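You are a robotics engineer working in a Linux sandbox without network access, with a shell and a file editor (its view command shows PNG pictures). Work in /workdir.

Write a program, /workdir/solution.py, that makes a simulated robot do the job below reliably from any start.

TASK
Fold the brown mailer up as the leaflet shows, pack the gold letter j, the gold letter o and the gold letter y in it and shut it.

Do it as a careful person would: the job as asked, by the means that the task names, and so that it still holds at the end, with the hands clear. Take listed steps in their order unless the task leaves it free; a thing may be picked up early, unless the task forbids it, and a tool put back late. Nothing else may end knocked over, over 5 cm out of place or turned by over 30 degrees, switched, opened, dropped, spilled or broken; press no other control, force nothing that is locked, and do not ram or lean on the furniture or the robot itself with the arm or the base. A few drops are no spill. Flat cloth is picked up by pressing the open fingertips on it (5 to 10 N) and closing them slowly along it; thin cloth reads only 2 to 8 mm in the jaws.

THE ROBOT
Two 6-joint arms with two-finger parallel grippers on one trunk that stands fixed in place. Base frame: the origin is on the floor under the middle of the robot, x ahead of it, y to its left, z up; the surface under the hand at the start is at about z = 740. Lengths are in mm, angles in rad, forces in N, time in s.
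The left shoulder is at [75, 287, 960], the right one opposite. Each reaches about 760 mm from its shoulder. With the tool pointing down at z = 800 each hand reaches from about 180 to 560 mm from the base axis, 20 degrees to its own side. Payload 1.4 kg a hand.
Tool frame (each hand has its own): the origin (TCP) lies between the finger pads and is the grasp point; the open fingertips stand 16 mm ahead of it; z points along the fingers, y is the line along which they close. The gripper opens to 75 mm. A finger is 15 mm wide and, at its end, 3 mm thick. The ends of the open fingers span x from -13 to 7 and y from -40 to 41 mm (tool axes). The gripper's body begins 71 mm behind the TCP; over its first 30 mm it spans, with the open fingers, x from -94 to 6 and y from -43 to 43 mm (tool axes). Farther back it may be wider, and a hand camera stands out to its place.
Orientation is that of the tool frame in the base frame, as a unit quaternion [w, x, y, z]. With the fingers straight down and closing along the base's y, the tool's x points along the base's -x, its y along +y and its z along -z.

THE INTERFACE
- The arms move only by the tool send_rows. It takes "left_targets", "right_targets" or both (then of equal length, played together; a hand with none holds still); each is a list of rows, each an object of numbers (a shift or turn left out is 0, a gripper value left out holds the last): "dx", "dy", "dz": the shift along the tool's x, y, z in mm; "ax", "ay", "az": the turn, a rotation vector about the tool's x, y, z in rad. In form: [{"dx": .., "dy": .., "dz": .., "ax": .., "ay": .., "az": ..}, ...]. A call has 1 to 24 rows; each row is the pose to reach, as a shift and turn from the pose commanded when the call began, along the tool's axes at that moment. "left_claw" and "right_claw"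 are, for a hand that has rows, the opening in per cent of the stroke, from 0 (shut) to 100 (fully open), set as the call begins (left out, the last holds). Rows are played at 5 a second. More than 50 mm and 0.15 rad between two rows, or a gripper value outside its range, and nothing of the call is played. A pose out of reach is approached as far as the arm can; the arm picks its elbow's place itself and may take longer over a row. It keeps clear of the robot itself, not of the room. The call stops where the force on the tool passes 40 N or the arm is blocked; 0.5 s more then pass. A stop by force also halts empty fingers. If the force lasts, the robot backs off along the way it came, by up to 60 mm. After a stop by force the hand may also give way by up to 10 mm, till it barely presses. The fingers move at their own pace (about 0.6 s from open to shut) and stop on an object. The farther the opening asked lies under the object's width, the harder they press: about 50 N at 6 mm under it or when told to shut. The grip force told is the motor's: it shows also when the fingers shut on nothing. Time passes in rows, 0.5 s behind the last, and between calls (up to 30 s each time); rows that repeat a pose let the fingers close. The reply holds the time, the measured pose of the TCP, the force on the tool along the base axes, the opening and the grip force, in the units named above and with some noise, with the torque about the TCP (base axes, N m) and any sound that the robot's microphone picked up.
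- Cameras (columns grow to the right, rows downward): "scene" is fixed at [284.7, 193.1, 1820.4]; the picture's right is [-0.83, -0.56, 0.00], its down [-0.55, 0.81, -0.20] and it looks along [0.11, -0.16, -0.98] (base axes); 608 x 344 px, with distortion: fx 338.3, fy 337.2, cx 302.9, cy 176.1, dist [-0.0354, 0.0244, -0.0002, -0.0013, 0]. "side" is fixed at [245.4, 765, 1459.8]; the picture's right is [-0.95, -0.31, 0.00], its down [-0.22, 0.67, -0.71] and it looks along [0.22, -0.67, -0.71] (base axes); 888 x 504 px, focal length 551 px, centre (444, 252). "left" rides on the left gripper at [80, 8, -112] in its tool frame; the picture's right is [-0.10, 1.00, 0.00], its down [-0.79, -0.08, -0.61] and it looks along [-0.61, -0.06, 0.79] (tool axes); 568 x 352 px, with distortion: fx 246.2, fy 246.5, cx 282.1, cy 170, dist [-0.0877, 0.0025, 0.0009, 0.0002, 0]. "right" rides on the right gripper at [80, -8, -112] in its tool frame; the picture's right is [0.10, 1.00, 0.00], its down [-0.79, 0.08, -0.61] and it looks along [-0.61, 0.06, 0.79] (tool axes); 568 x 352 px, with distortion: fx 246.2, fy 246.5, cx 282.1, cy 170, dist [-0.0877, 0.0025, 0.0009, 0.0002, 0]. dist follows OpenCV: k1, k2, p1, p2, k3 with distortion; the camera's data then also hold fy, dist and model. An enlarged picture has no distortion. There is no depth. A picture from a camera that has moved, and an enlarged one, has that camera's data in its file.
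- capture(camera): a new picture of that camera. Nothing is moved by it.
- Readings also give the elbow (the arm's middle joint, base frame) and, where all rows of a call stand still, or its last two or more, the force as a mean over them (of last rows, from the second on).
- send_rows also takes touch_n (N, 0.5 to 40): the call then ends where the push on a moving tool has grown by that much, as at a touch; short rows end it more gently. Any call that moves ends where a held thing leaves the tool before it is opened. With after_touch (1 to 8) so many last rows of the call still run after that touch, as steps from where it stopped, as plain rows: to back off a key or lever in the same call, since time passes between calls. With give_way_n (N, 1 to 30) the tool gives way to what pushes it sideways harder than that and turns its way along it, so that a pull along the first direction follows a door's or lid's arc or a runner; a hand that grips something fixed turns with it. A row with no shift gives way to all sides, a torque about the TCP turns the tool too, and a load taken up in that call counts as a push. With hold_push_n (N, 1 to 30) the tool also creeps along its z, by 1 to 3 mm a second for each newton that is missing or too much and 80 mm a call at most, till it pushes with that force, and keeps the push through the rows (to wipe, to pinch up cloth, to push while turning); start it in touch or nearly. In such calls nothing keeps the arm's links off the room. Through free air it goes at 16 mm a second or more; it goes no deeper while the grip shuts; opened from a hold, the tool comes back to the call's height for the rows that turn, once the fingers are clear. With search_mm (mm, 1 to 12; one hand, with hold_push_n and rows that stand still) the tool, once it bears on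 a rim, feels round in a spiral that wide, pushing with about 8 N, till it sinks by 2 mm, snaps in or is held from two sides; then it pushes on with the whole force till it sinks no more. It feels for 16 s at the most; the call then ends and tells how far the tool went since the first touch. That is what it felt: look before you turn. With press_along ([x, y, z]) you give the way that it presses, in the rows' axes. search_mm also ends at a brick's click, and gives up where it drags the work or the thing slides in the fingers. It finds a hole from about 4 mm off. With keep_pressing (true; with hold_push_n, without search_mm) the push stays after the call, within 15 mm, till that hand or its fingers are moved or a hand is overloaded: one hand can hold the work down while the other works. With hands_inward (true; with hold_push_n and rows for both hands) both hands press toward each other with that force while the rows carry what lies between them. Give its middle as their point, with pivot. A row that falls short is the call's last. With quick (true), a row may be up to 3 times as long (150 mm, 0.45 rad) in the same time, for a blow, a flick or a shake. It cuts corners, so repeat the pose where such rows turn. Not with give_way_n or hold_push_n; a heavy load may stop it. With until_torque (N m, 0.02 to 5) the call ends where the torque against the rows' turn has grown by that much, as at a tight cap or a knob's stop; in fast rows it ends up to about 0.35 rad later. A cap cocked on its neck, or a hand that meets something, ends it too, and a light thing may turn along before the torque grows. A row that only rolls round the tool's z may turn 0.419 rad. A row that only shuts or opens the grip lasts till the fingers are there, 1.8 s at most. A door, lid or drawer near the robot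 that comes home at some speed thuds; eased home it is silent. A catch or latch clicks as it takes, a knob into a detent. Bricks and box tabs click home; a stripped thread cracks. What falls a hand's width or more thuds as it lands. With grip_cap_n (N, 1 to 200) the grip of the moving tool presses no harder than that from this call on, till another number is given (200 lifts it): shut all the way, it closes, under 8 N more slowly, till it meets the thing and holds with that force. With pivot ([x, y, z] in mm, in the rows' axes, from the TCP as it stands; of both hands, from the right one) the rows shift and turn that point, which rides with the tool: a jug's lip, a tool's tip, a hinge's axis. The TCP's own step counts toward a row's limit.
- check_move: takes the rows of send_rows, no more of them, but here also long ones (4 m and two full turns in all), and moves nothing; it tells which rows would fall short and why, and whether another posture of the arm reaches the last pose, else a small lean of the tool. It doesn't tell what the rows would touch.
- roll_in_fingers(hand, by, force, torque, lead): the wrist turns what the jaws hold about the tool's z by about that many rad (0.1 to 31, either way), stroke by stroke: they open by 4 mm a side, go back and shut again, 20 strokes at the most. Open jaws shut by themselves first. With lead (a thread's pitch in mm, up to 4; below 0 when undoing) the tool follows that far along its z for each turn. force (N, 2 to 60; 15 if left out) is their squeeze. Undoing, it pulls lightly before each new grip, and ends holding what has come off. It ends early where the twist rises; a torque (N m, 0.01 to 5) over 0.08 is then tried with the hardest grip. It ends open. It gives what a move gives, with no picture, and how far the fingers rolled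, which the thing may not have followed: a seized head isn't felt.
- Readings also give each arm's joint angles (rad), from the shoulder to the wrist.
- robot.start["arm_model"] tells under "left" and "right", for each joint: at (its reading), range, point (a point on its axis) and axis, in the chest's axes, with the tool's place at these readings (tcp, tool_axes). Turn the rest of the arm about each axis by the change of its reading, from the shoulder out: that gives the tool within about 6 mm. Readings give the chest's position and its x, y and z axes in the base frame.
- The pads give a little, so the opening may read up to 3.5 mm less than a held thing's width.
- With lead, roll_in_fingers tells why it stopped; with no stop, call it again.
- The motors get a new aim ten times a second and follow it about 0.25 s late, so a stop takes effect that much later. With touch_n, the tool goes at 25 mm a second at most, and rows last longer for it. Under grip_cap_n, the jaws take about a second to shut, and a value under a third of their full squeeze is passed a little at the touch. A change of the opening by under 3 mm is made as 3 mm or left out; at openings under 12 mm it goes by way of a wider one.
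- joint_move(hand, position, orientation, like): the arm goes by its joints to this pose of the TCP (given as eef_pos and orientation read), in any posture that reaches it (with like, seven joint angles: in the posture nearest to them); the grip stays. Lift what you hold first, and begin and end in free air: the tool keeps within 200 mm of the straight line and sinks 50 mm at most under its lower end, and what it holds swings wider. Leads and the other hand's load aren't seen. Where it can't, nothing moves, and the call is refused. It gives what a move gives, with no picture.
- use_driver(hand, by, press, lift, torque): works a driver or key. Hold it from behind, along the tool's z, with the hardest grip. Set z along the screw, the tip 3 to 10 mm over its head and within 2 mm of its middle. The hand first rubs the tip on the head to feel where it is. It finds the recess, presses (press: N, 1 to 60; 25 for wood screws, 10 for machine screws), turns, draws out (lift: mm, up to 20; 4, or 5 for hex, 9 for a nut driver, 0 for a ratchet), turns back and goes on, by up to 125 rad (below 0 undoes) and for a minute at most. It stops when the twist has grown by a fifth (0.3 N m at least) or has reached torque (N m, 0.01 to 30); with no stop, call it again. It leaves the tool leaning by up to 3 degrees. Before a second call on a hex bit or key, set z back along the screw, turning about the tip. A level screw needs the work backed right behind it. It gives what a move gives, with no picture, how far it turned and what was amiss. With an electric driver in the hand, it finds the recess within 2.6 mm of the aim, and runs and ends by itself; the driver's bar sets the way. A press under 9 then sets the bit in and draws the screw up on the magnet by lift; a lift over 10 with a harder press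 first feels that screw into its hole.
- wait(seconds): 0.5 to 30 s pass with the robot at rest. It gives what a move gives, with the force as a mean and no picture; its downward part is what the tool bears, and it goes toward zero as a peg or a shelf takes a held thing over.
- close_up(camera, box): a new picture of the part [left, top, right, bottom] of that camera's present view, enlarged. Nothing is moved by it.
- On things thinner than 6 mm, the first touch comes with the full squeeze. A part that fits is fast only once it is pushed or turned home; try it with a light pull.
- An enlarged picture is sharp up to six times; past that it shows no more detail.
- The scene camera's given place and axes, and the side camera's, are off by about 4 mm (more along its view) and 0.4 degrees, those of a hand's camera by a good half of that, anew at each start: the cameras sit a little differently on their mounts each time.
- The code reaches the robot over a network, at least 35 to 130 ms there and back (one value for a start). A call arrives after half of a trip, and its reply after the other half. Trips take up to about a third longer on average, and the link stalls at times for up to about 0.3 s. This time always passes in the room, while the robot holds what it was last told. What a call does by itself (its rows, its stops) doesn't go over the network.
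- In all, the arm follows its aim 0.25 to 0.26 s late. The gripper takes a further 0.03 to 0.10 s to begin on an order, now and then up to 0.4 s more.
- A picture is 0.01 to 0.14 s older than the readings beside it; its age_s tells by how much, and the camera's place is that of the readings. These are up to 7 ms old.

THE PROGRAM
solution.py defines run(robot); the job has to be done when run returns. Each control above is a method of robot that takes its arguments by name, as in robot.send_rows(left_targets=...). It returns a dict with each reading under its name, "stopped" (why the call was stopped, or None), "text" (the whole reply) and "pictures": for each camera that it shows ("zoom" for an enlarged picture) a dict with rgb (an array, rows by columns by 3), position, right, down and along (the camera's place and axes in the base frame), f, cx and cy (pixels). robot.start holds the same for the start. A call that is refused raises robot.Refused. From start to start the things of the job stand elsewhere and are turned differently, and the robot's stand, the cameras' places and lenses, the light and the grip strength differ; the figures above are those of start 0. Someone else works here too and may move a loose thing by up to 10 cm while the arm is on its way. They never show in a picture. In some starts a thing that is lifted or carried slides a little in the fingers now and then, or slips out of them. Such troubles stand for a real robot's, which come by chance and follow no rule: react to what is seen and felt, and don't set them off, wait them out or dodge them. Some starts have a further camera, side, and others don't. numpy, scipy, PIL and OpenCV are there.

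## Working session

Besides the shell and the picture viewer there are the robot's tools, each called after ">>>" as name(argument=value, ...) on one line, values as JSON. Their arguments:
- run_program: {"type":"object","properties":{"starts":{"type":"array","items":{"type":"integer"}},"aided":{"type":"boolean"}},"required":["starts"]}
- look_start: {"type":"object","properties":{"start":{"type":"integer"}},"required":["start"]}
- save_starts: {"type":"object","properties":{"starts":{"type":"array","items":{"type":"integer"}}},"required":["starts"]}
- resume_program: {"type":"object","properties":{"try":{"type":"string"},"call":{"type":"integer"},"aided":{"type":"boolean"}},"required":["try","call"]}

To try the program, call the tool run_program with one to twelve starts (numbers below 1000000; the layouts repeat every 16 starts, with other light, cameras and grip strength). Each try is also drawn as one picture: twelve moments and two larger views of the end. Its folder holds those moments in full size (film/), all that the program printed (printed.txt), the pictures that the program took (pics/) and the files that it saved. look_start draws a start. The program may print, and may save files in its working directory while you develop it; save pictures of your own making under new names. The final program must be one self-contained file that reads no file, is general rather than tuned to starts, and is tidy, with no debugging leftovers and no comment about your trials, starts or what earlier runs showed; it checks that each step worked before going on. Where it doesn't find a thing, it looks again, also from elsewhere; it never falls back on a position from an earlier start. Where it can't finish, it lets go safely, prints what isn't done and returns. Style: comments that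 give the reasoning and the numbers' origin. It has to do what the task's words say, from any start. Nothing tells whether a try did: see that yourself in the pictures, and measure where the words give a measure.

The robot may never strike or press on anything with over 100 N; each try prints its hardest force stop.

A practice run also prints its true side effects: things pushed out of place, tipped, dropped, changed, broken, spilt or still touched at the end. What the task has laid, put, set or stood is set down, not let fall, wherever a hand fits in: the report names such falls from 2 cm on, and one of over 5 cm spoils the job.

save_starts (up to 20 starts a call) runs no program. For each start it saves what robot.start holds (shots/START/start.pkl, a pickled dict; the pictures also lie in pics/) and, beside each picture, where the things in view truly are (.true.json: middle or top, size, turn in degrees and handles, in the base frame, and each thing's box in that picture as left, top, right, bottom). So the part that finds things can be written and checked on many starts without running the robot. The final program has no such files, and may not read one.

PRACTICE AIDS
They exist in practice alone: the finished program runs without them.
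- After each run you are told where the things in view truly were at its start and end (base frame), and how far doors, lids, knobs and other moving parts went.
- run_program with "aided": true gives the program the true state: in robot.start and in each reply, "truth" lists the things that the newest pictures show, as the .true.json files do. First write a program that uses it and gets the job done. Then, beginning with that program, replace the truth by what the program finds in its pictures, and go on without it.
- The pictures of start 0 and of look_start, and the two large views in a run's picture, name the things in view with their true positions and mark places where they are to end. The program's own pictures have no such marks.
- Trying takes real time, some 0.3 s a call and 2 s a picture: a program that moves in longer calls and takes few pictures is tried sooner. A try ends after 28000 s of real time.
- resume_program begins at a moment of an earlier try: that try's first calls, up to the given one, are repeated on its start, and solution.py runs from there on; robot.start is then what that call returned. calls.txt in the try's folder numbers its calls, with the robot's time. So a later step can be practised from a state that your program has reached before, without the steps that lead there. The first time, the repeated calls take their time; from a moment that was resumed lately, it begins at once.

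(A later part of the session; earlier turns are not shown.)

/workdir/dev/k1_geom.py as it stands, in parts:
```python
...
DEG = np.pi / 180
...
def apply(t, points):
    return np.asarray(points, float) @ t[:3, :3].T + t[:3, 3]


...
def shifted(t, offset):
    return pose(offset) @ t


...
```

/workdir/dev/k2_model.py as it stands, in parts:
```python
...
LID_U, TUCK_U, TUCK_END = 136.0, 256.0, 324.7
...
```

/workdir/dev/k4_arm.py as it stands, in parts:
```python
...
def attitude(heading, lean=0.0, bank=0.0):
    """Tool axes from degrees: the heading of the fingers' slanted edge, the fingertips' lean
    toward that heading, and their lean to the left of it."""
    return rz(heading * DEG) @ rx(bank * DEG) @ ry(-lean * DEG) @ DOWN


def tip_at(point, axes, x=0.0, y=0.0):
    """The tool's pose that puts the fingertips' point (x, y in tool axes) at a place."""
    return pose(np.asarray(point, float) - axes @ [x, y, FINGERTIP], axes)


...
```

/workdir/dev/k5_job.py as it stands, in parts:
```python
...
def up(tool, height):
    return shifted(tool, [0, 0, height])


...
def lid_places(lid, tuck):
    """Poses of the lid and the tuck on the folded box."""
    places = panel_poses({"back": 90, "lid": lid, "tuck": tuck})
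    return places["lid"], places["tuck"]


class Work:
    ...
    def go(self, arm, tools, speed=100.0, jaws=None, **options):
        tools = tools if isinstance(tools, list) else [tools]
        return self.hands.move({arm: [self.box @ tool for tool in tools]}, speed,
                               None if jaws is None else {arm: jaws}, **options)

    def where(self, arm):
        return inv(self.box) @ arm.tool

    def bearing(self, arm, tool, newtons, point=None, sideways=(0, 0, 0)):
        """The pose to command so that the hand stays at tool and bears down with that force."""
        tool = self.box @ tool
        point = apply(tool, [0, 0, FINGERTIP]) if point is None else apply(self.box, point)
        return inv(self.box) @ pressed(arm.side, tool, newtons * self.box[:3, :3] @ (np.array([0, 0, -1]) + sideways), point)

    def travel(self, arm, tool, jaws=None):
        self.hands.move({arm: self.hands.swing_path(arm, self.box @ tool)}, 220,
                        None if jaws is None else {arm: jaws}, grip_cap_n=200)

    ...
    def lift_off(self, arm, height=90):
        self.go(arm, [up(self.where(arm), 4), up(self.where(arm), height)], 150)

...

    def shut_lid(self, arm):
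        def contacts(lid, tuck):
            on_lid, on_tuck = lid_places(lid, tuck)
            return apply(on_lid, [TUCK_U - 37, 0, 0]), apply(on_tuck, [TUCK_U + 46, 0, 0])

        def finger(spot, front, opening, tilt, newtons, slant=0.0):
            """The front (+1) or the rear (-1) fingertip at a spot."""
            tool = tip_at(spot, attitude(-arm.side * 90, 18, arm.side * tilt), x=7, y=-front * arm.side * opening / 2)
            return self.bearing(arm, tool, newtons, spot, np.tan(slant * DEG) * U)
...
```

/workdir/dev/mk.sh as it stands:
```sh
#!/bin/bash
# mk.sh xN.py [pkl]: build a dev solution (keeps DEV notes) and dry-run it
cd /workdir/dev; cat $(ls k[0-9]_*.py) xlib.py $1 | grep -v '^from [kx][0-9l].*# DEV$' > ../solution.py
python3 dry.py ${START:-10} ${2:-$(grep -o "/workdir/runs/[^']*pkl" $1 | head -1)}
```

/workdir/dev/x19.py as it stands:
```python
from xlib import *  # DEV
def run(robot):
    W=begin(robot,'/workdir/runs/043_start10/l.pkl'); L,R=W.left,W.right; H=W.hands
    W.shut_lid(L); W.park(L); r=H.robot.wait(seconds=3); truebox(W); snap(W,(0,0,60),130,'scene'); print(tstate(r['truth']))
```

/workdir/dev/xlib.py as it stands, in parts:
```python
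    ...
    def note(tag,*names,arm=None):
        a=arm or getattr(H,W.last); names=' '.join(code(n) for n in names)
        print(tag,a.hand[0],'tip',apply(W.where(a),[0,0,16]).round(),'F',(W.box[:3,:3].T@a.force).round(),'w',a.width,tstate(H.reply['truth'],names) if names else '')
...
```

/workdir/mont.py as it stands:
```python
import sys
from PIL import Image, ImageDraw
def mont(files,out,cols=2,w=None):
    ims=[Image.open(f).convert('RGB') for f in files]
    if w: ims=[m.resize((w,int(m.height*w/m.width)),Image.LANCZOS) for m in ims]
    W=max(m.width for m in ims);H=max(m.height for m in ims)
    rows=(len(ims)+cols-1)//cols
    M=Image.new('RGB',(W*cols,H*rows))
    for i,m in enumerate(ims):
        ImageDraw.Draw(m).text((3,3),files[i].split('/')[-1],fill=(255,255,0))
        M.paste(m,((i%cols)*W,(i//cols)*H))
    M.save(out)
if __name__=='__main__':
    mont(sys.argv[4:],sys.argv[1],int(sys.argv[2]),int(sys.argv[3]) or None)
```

```bash
cd /workdir/dev; python3 - <<'E'
s=open('k5_job.py').read()
i=s.index('    def shut_lid(')
s=s[:i]+'''    def follow(self, arm, steps, speed=50.0, slack=np.zeros(3)):
        """steps: (tool, force on the work, its point, jaws).  What the hand falls short by is added to the next
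        step, since the joints' friction and the card's stiffness are known only roughly."""
        for tool, force, point, jaws in steps:
            self.go(arm, shifted(self.bearing(arm, tool, 1, point, force + np.array([0, 0, 1])), slack), speed, jaws, rest=1)
            slack = np.clip(slack + 0.8 * (tool[:3, 3] - self.where(arm)[:3, 3]), -14, 14)
            self.note("follow %s" % slack.round(), "box", "lid", "tuck")  # DEV
        return slack

    def shut_lid(self, arm):
        def contacts(lid, tuck):
            on_lid, on_tuck = lid_places(lid, tuck)
            return apply(on_lid, [TUCK_U - 36, 0, 0]), apply(on_tuck, [TUCK_U + 42, 0, 0])

        def finger(spot, front, opening, tilt, newtons, slant):
            """The front (+1) or the rear (-1) fingertip at a spot."""
            tool = tip_at(spot, attitude(-arm.side * 90, 18, arm.side * tilt), x=7, y=-front * arm.side * opening / 2)
            return tool, newtons * np.array([np.sin(slant * DEG), 0, -np.cos(slant * DEG)]), spot, opening

        def astride(lid):
            rear, front = contacts(lid, 117)
            return finger(front, 1, np.linalg.norm(rear - front), np.degrees(np.arctan2(*(rear - front)[[2, 0]])), 4, 0)

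        start = finger(contacts(0, self.angles["tuck"])[1], 1, 56, 14, 0, 0)[0]
        self.travel(arm, shifted(start, [-20, arm.side * 110, 18]), jaws=56)
        self.go(arm, up(start, 18))
        slack = self.follow(arm, [(up(start, 8), np.zeros(3), None, None)])
        slack = self.follow(arm, [finger(contacts(lid, tuck)[1], 1, 56, *rest) for lid, tuck, *rest in (
            (3, 60, 14, 1.5, 0), (9, 76, 10, 3, 3), (12, 92, 4, 4.5, 10), (12, 106, -3, 5, 14), (12, 115, -9, 5, 16))], slack=slack)
        slack = self.follow(arm, [astride(lid) for lid in (13, 24, 36, 48, 57, 63, 67, 67)], slack=slack)
        self.angles.update(lid=67, tuck=105)
        self.follow(arm, [finger(contacts(lid, 0)[0], -1, opening, tilt, newtons, lid - 85) for lid, opening, tilt, newtons in (
            (68, 49, 25, 4), (70, 70, 6, 5), (78, 70, 0, 6), (86, 70, 0, 7), (90, 70, 0, 14))], slack=slack)
        self.go(arm, [self.where(arm), up(self.where(arm), 15)], 25)
        self.lift_off(arm, 70)
        self.note("off", "box", "lid", "tuck")  # DEV
'''
open('k5_job.py','w').write(s)
E
./mk.sh x19.py
```

```text
dry ok, calls 27
```

>>> resume_program(try="runs/043_start10", call=323, aided=true)

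```text
start 10: the program ran to its end; ended at 673 s after 27 calls; force stops 0; side effects: none; picture: runs/045_start10/film.png
truly, at the start (base frame, mm): brown mailer middle [358.0, 60.0, 741.0], turned -82.0 degrees; gold letter j middle [638.0, -323.0, 757.0], turned -109.0 degrees; brown mailer inside top [362.0, 60.0, 743.0], turned -82.0 degrees; gold letter o middle [554.0, -295.0, 757.0], turned -109.0 degrees; gold letter y middle [471.0, -267.0, 757.0], turned -109.0 degrees; brown mailer front wall middle [260.0, 46.0, 741.0], turned to 0.0 degrees (shut 90.0, open 0.0); brown mailer right front ear middle [278.0, -75.0, 741.0], turned to 0.0 degrees (shut 90.0, open 0.0); brown mailer right outer wall middle [376.0, -75.0, 741.0], turned to 0.0 degrees (shut 90.0, open 0.0); brown mailer left front ear middle [245.0, 168.0, 741.0], turned to -0.0 degrees (shut 90.0, open 0.0); brown mailer right wall top middle [382.0, -116.0, 741.0], turned to 0.0 degrees (shut 90.0, open 0.0); brown mailer left outer wall middle [340.0, 194.0, 741.0], turned to 0.0 degrees (shut 90.0, open 0.0); brown mailer back wall middle [456.0, 73.0, 741.0], turned to -0.0 degrees (shut 90.0, open 0.0); brown mailer right back ear middle [471.0, -49.0, 741.0], turned to 0.0 degrees (shut 90.0, open 0.0); brown mailer right inner wall middle [387.0, -156.0, 741.0], turned to 0.0 degrees (shut 90.0, open 0.0); brown mailer left wall top middle [335.0, 235.0, 741.0], turned to 0.0 degrees (shut 90.0, open 0.0); brown mailer left back ear middle [439.0, 194.0, 741.0], turned to 0.0 degrees (shut 90.0, open 0.0)
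truly, at the end (base frame, mm): brown mailer middle [387.0, 151.0, 741.0], turned -91.0 degrees; gold letter j middle [638.0, -323.0, 757.0], turned -109.0 degrees; brown mailer inside top [391.0, 151.0, 743.0], turned -91.0 degrees; gold letter o middle [554.0, -295.0, 757.0], turned -109.0 degrees; gold letter y middle [471.0, -267.0, 757.0], turned -109.0 degrees; brown mailer left wall top middle [389.0, 247.0, 817.0], turned to 84.2 degrees (shut 90.0, open 0.0); brown mailer left outer wall middle [389.0, 250.0, 779.0], turned to 89.7 degrees (shut 90.0, open 0.0); brown mailer left inner wall middle [389.0, 243.0, 780.0], turned to 95.2 degrees (shut 90.0, open 0.0); brown mailer left lid wing middle [390.0, 239.0, 786.0], turned to 89.2 degrees (shut 90.0, open 0.0)
truly, parts that move: brown mailer front wall turns from 90 (shut) to 0 (open) degrees: 0 at the start, 0 to 89.9 on the way, 89.4 at the end; brown mailer right front ear turns from 90 (shut) to 0 (open) degrees: 0 at the start, 0 to 0 on the way, 0 at the end; brown mailer right outer wall turns from 90 (shut) to 0 (open) degrees: 0 at the start, 0 to 89.7 on the way, 89.7 at the end; brown mailer left front ear turns from 90 (shut) to 0 (open) degrees: -0 at the start, -0 to -0 on the way, -0 at the end; brown mailer right wall top turns from 90 (shut) to 0 (open) degrees: 0 at the start, 0 to 84.6 on the way, 84.6 at the end; brown mailer left outer wall turns from 90 (shut) to 0 (open) degrees: 0 at the start, 0 to 89.7 on the way, 89.7 at the end; brown mailer back wall turns from 90 (shut) to 0 (open) degrees: -0 at the start, -0 to 91 on the way, 90.9 at the end; brown mailer right back ear turns from 90 (shut) to 0 (open) degrees: 0 at the start, 0 to 0 on the way, 0 at the end
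follow [ 0.  0. -2.] l tip [ 59.  -7. 246.] F [-1. -1. -0.] w 56.2 box[394, 151, 741] y-1 t0 Lid=1 Tk=46
follow [-1. -0. -1.] l tip [ 47.  -6. 224.] F [1. 0. 2.] w 56.2 box[394, 151, 741] y-1 t0 Lid=4 Tk=57
follow [-2. -0. -0.] l tip [ 29.  -6. 206.] F [-0.  0.  2.] w 56.2 box[394, 151, 741] y-1 t0 Lid=10 Tk=73
follow [-1. -1. -1.] l tip [ 23.  -5. 189.] F [-2. -0.  4.] w 56.2 box[394, 151, 741] y-1 t0 Lid=14 Tk=89
follow [-1. -2. -1.] l tip [ 26.  -6. 176.] F [-2.  1.  4.] w 56.2 box[394, 151, 741] y-1 t0 Lid=14 Tk=105
follow [-1. -3. -2.] l tip [ 30.  -5. 168.] F [-2.  1.  4.] w 56.2 box[394, 151, 741] y-1 t0 Lid=14 Tk=116
follow [ 0. -2. -1.] l tip [ 22.  -7. 164.] F [0. 2. 5.] w 43.7 box[394, 150, 741] y-1 t0 Lid=11 Tk=118
follow [ 0. -2.  0.] l tip [  7.  -7. 154.] F [ 1. -0.  5.] w 43.7 box[394, 150, 741] y-1 t0 Lid=22 Tk=120
follow [ 1. -1.  2.] l tip [-10.  -7. 140.] F [ 1. -0.  2.] w 43.7 box[394, 150, 741] y-1 t0 Lid=35 Tk=120
follow [ 2. -2.  4.] l tip [-22.  -6. 125.] F [ 1. -1.  2.] w 43.7 box[394, 150, 742] y-1 t0 Lid=46 Tk=120
follow [ 3. -2.  4.] l tip [-30.  -6. 113.] F [2. 0. 1.] w 44.0 box[394, 151, 742] y-1 t1 Lid=54 Tk=119
follow [ 3. -2.  4.] l tip [-32.  -6. 104.] F [ 1. -0.  2.] w 44.0 box[394, 151, 742] y-1 t1 Lid=61 Tk=119
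follow [ 4. -2.  3.] l tip [-34.  -7.  97.] F [0. 1. 3.] w 44.0 box[393, 151, 742] y-1 t0 Lid=65 Tk=119
follow [ 4. -2.  4.] l tip [-34.  -7.  96.] F [-1. -0.  3.] w 44.0 box[393, 151, 741] y-1 t0 Lid=66 Tk=119
follow [ 9. -3.  6.] l tip [-46.  -5.  97.] F [1. 0. 2.] w 48.8 box[390, 151, 741] y-1 t0 Lid=69 Tk=105
follow [14. -4.  7.] l tip [-58.  -5. 103.] F [-0.  0.  1.] w 69.9 box[387, 151, 741] y-1 t0 Lid=70 Tk=104
follow [14. -6.  8.] l tip [-60.  -5.  97.] F [-1.  1.  2.] w 69.9 box[387, 151, 741] y-1 t0 Lid=79 Tk=99
follow [14. -6.  7.] l tip [-61.  -5.  86.] F [-1.  0.  2.] w 69.9 box[387, 151, 741] y-1 t0 Lid=87 Tk=93
follow [14. -7.  7.] l tip [-61.  -5.  79.] F [ 1. -0.  9.] w 69.9 box[387, 151, 741] y-1 t0 Lid=91 Tk=88
off l tip [-64.  -6. 158.] F [-1.  2. -2.] w 69.9 box[387, 151, 741] y-1 t0 Lid=91 Tk=88
box off [-7.  -0.1  0. ] box[387, 151, 741] y-1 t0 Li=95 Lo=90 Lt=84 Lw=89
snap box[387, 151, 741] y-1 t0 Li=95 Lo=90 Lt=84 Lw=89
box[387, 151, 741] y-1 t0 Lo=90 Lt=84 Lw=89
```

```bash
cd /workdir; python3 mont.py pics/m.png 2 600 $(ls runs/045_start10/pics/*.png | tail -1) $(ls runs/045_start10/film/* | tail -1); grep -i -o "heard.*" runs/045_start10/calls.txt | tail -3; tail -3 runs/045_start10/calls.txt | cut -c1-300
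```

```text
348 672.5 s wait
349 672.6 s capture
350 672.7 s close_up
```

View /workdir/pics/m.png

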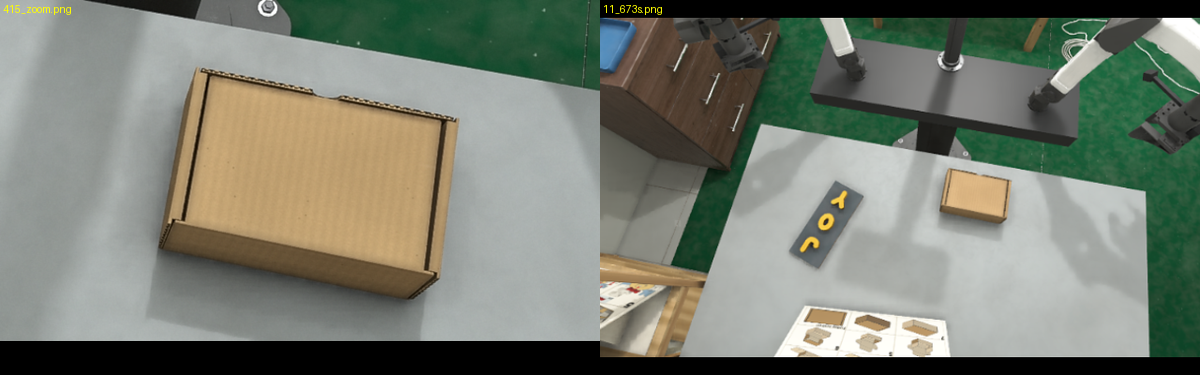

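```bash
cd /workdir; ls dev; cat dev/mk.sh; cat dev/build.py
```

```text
004_start15.pkl
004_start6.pkl
base.py
build.py
cal1.py
cal2.py
cal3.py
clear.pkl
clr.py
dry.py
fitclear.py
fitclear2.py
fitclear3.py
fitk.py
k1_geom.py
k2_model.py
k3_vision.py
k4_arm.py
k5_job.py
mk.sh
t1.py
t2.py
t3.py
t4.py
t5.py
t6.py
x1.py
x10.py
x11.py
x12.py
x13.py
x14.py
x15.py
x16.py
x17.py
x18.py
x19.py
x2.py
x3.py
x4.py
x5.py
x6.py
x7.py
x8.py
x9.py
xlib.py
#!/bin/bash
# mk.sh xN.py [pkl]: build a dev solution (keeps DEV notes) and dry-run it
cd /workdir/dev; cat $(ls k[0-9]_*.py) xlib.py $1 | grep -v '^from [kx][0-9l].*# DEV$' > ../solution.py
python3 dry.py ${START:-10} ${2:-$(grep -o "/workdir/runs/[^']*pkl" $1 | head -1)}
import sys,re
out=[]
for f in sys.argv[1:]:
    out.append(''.join(l for l in open('/workdir/dev/'+f) if not l.rstrip().endswith('# DEV')))
open('/workdir/solution.py','w').write('\n'.join(out))
```

```bash
cd /workdir/dev; cat k1_geom.py k2_model.py k3_vision.py
```

```text
import numpy as np
import cv2
from scipy.ndimage import map_coordinates
from scipy.optimize import least_squares
from scipy.spatial.transform import Rotation

TABLE = 740.0          # height of the table top
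DEG = np.pi / 180


# --------------------------------------------------------------------------
# Poses are 4 x 4 matrices, in mm.
# --------------------------------------------------------------------------

def rot(vector):
    angle = float(np.linalg.norm(vector))
    if angle < 1e-12:
        return np.eye(3)
    x, y, z = np.asarray(vector, float) / angle
    k = np.array([[0, -z, y], [z, 0, -x], [-y, x, 0]])
    return np.eye(3) + np.sin(angle) * k + (1 - np.cos(angle)) * k @ k


def rx(a):
    return np.array([[1, 0, 0], [0, np.cos(a), -np.sin(a)], [0, np.sin(a), np.cos(a)]])


def ry(a):
    return np.array([[np.cos(a), 0, np.sin(a)], [0, 1, 0], [-np.sin(a), 0, np.cos(a)]])


def rz(a):
    return np.array([[np.cos(a), -np.sin(a), 0], [np.sin(a), np.cos(a), 0], [0, 0, 1]])


def rotvec(matrix):
    return Rotation.from_matrix(matrix).as_rotvec()


def unit(vector):
    vector = np.asarray(vector, float)
    return vector / np.linalg.norm(vector)


def pose(position=(0, 0, 0), matrix=None):
    result = np.eye(4)
    result[:3, 3] = position
    if matrix is not None:
        result[:3, :3] = matrix
    return result


def inv(t):
    return pose(-t[:3, :3].T @ t[:3, 3], t[:3, :3].T)


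def apply(t, points):
    return np.asarray(points, float) @ t[:3, :3].T + t[:3, 3]


def twist(x):
    return pose(x[:3], rot(x[3:]))


def untwist(t):
    return np.r_[t[:3, 3], rotvec(t[:3, :3])]


def shifted(t, offset):
    return pose(offset) @ t


def between(a, b, share):
    turn = rotvec(a[:3, :3].T @ b[:3, :3])
    return pose(a[:3, 3] + share * (b[:3, 3] - a[:3, 3]), a[:3, :3] @ rot(share * turn))


def hinge(point, axis, angle):
    matrix = rot(np.asarray(axis, float) * angle)
    return pose(np.asarray(point, float) - matrix @ point, matrix)


def from_quaternion(q):
    return Rotation.from_quat([q[1], q[2], q[3], q[0]]).as_matrix()


def to_quaternion(matrix):
    x, y, z, w = Rotation.from_matrix(matrix).as_quat()
    return [float(w), float(x), float(y), float(z)]


# --------------------------------------------------------------------------
# The arm.  Lengths and ranges are those of robot.start["arm_model"].
# Joints: swing, shoulder, elbow, wrist pitch, wrist yaw, roll, with the signs
# made alike for both arms.  side is +1 for the left and -1 for the right.
# --------------------------------------------------------------------------

UPPER_ARM, FOREARM, FOREARM_KINK, WRIST_LINK = 264.0, 252.2, 0.2402, 74.0
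WRIST_TO_TCP = np.array([44.0, 0.0, 166.4])
JOINT_LOW = np.array([-2.5, -1.53, 0.24, -1.535, -1.535, -2.059])
JOINT_HIGH = np.array([2.5, 2.05, 3.05, 1.535, 1.535, 2.059])


def arm_root(side):
    return np.array([60.0, 300.0 * side, 960.0])


def arm_points(side, q):
    """Shoulder, elbow, wrist pitch joint, wrist centre, and the tool's pose."""
    swing = rz(q[0])
    angles = (q[1], q[1] + q[2] - FOREARM_KINK, q[1] + q[2] + q[3])
    points = [arm_root(side) + 20 * swing[:, 0]]
    for length, angle in zip((UPPER_ARM, FOREARM, WRIST_LINK), angles):
        points.append(points[-1] + length * (swing @ [np.sin(angle), 0, np.cos(angle)]))
    matrix = swing @ ry(angles[2]) @ rx(q[4]) @ rz(q[5])
    return points, pose(points[-1] + matrix @ WRIST_TO_TCP, matrix)


def forward(side, q):
    return arm_points(side, q)[1]


def inverse(side, tool):
    """Joint angles for a tool pose, and how far (rad) they are inside their ranges."""
    wrist = tool[:3, 3] - tool[:3, :3] @ WRIST_TO_TCP - arm_root(side)
    swing = np.arctan2(wrist[1], wrist[0])
    local = rz(-swing) @ tool[:3, :3]
    pitch = np.arctan2(local[0, 2], local[2, 2]) % (2 * np.pi)
    yaw = -np.arcsin(np.clip(local[1, 2], -1, 1))
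    roll = np.arctan2(local[1, 0], local[1, 1])
    out = np.hypot(wrist[0], wrist[1]) - 20 - WRIST_LINK * np.sin(pitch)
    up = wrist[2] - WRIST_LINK * np.cos(pitch)
    span = np.hypot(out, up)
    bend = np.arccos(np.clip((span ** 2 - UPPER_ARM ** 2 - FOREARM ** 2) / (2 * UPPER_ARM * FOREARM), -1, 1))
    shoulder = np.arctan2(out, up) - np.arctan2(FOREARM * np.sin(bend), UPPER_ARM + FOREARM * np.cos(bend))
    elbow = bend + FOREARM_KINK
    q = np.array([swing, shoulder, elbow, pitch - shoulder - elbow, yaw, roll])
    stretch = (UPPER_ARM + FOREARM - span) / 150
    return q, min((q - JOINT_LOW).min(), (JOINT_HIGH - q).min(), stretch)


def read_joints(reply, hand, side):
    q = reply[hand + "_joint angles"]
    return np.array([-side * q[0], q[1], q[3], q[4], -side * (q[5] - np.pi / 2), -side * q[6]])
from k1_geom import *  # DEV

# --------------------------------------------------------------------------
# The mailer.  Its frame has the origin on the table under the middle of the
# floor, u toward the lid, v to the left.  The figures were measured on
# enlarged pictures of the flat blank; the creases lie in the card's mid-plane.
# --------------------------------------------------------------------------

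CARD = 3.0
WALL_U, WALL_HEIGHT = 61.5, 74.5          # creases of the front and back wall
EAR_V, EAR_END = 95.0, 152.3
SIDE_V, RIM_V, INNER_V, SIDE_END = 98.3, 173.3, 180.1, 252.5
LID_U, TUCK_U, TUCK_END = 136.0, 256.0, 324.7
WING_V, WING_END = 86.0, 152.0


def mirrored(half):
    return half + [(u, -v) for u, v in reversed(half)]


def make_panels():
    """name: (parent, a point of the crease, its axis, corners when flat)."""
    panels = {
        "floor": (None, None, None, mirrored([(-WALL_U, SIDE_V), (WALL_U, SIDE_V)])),
        "front": ("floor", (-WALL_U, 0), (0, 1),
                  mirrored([(-127.3, 5), (-131, 8.7), (-LID_U, 10), (-LID_U, EAR_V), (-WALL_U, EAR_V)])),
        "back": ("floor", (WALL_U, 0), (0, -1), mirrored([(WALL_U, EAR_V), (LID_U, EAR_V)])),
        "lid": ("back", (LID_U, 0), (0, -1), mirrored([(LID_U, WING_V), (TUCK_U, WING_V)])),
        "tuck": ("lid", (TUCK_U, 0), (0, -1),
                 mirrored([(TUCK_U, 82), (304.7, 82), (312.4, 80.5), (318.8, 76.1), (323.2, 69.7), (TUCK_END, 62)])),
    }
    ear = [(134, EAR_V), (132, 127.7), (118, EAR_END), (68.3, EAR_END), (64.3, 148.3), (64.3, EAR_V)]
    wing = [(139, WING_V), (142, 103), (150, 118), (160, 129.5), (170, 139), (189, WING_END), (225.7, WING_END),
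            (249.4, WING_V)]
    for s in (1, -1):
        for name, parent, crease, corners in (
                ("front ear", "front", EAR_V, [(-u, v) for u, v in ear]),
                ("back ear", "back", EAR_V, ear),
                ("wing", "lid", WING_V, wing),
                ("outer", "floor", SIDE_V, [(-62.5, SIDE_V), (-62.5, RIM_V), (62.5, RIM_V), (62.5, SIDE_V)]),
                ("rim", ("outer", s), RIM_V, [(-58.5, RIM_V), (-58.3, INNER_V), (58.3, INNER_V), (58.5, RIM_V)]),
                ("inner", ("rim", s), INNER_V,
                 [(-58.3, INNER_V), (-55.7, SIDE_END), (55.7, SIDE_END), (58.3, INNER_V)])):
            panels[name, s] = (parent, (0, s * crease), (s, 0), [(u, s * v) for u, v in corners])
    return panels


PANELS = make_panels()


def panel_poses(angles):
    """Where each panel has gone from its flat place, for crease angles in degrees."""
    poses = {"floor": np.eye(4)}
    for name, (parent, point, axis, _) in PANELS.items():
        if parent is not None:
            poses[name] = poses[parent] @ hinge(np.array([*point, CARD / 2]), (*axis, 0), angles.get(name, 0) * DEG)
    return poses


def flat_outline():
    half = [(-127.3, 5), (-131, 8.7), (-LID_U, 10), (-LID_U, EAR_V), (-134, EAR_V), (-132, 127.7), (-118, EAR_END),
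            (-68.3, EAR_END), (-62.5, 148.3), (-62.5, 174.5), (-58.5, 174.5), (-55.7, SIDE_END), (-44, SIDE_END),
            (-42.5, 255.7), (-22, 255.7), (-20.5, SIDE_END), (20.5, SIDE_END), (22, 255.7), (42.5, 255.7),
            (44, SIDE_END), (55.7, SIDE_END), (58.5, 174.5), (62.5, 174.5), (62.5, 148.3), (68.3, EAR_END),
            (118, EAR_END), (132, 127.7), (134, EAR_V), (LID_U, 88), (139, 88)]
    half += PANELS["wing", 1][3][1:-1] + [(248.7, 88), (TUCK_U, 87.5)] + PANELS["tuck"][3][:6]
    return np.array(mirrored(half), float)


OUTLINE = flat_outline()


def outline_samples(step=6.0):
    """Points along the longer edges of the flat blank's top face, with outward normals."""
    points, normals = [], []
    for a, b in zip(OUTLINE, np.roll(OUTLINE, -1, 0)):
        length = np.linalg.norm(b - a)
        if length >= 14:
            along = (b - a) / length
            for s in np.linspace(4, length - 4, max(int((length - 8) / step) + 1, 2)):
                points.append([*(a + along * s), CARD])
                normals.append([-along[1], along[0], 0])
    return np.array(points), np.array(normals)
from k2_model import *  # DEV

# --------------------------------------------------------------------------
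# Pictures.
# --------------------------------------------------------------------------


def camera_pose(picture):
    left, _, right = np.linalg.svd(np.array([picture["right"], picture["down"], picture["along"]], float).T)
    return pose(picture["position"], left @ right)


def pixels(picture, points):
    """Pixels of points that are given in the camera's own frame."""
    depth = np.maximum(points[..., 2], 1e-3)
    x, y = points[..., 0] / depth, points[..., 1] / depth
    if picture.get("dist") is not None:
        k1, k2, p1, p2, k3 = picture["dist"]
        r2 = np.minimum(x * x + y * y, 2.8)        # the lens model folds back far outside the picture
        k = 1 + k1 * r2 + k2 * r2 ** 2 + k3 * r2 ** 3
        x, y = x * k + 2 * p1 * x * y + p2 * (r2 + 2 * x * x), y * k + p1 * (r2 + 2 * y * y) + 2 * p2 * x * y
    return np.stack([picture["cx"] + picture["f"] * x, picture["cy"] + picture.get("fy", picture["f"]) * y], -1)


def find_outline(picture, view, points, normals, reach):
    """Seek the step from brown card to grey table across the outline, within reach pixels."""
    rgb = picture["rgb"].astype(np.float32)
    height, width = rgb.shape[:2]
    seen = apply(view, points)
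    at = pixels(picture, seen)
    along = pixels(picture, apply(view, points + np.cross(normals, [0, 0, 0.5]))) - at
    along /= np.linalg.norm(along, axis=1, keepdims=True) + 1e-9
    across = np.stack([along[:, 1], -along[:, 0]], 1)
    across *= np.sign((across * (pixels(picture, apply(view, points + normals * 0.5)) - at)).sum(1))[:, None]
    steps = np.arange(-reach - 4, reach + 4.01, 0.5)
    lines = at[:, None] + across[:, None] * steps[None, :, None]

    def profile(image):
        return np.mean([map_coordinates(image, np.moveaxis(lines + k * along[:, None], -1, 0)[::-1], order=1,
                                        mode="nearest") for k in (-1, 0, 1)], 0)

    brown, grey = profile(rgb[..., 0] - rgb[..., 2]), profile(rgb.mean(2))
    hue = brown / (grey + 8)                       # unlike brightness, this does not jump at shadows
    drop = (hue[:, 2:-14] + hue[:, 4:-12] - hue[:, 12:-4] - hue[:, 14:-2]) / 2
    best = np.argmax(drop - 0.0005 * np.abs(steps[8:-8]), 1)
    rows, window = np.arange(len(points))[:, None], best[:, None] + np.arange(17)
    good = (seen[:, 2] > 30) & (at > 5).all(1) & (at < [width - 6, height - 6]).all(1)
    good &= drop[rows[:, 0], best] > 0.2
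    good &= grey[rows, window][:, -1] > 0.55 * grey[rows, window][:, 0]     # else it is a dark finger's edge
    weight = np.maximum(-np.diff(brown[rows, window]), 0) ** 2
    offset = steps[best] + 0.5 * (weight * (np.arange(16) + 0.5)).sum(1) / (weight.sum(1) + 1e-9)
    return good, at + across * offset[:, None], across


def fit_flat_blank(picture, view, reaches):
    """Refine view (the blank's pose in the camera's frame).  Also gives its information matrix and support."""
    points, normals = outline_samples()
    for reach in reaches:
        good, found, across = find_outline(picture, view, points, normals, reach)

        def misfit(x):
            off = ((pixels(picture, apply(twist(x) @ view, points[good])) - found[good]) * across[good]).sum(1)
            return np.r_[off, x[:3] * 0.02, x[3:] * 3]

        fit = least_squares(misfit, np.zeros(6), loss="cauchy", f_scale=max(reach / 8, 0.4),
                            x_scale=[1, 1, 1, 0.004, 0.004, 0.004])
        view = twist(fit.x) @ view
    return view, fit.jac.T @ fit.jac / 0.5 ** 2, int((np.abs(fit.fun[:-6]) < 0.7).sum())
```

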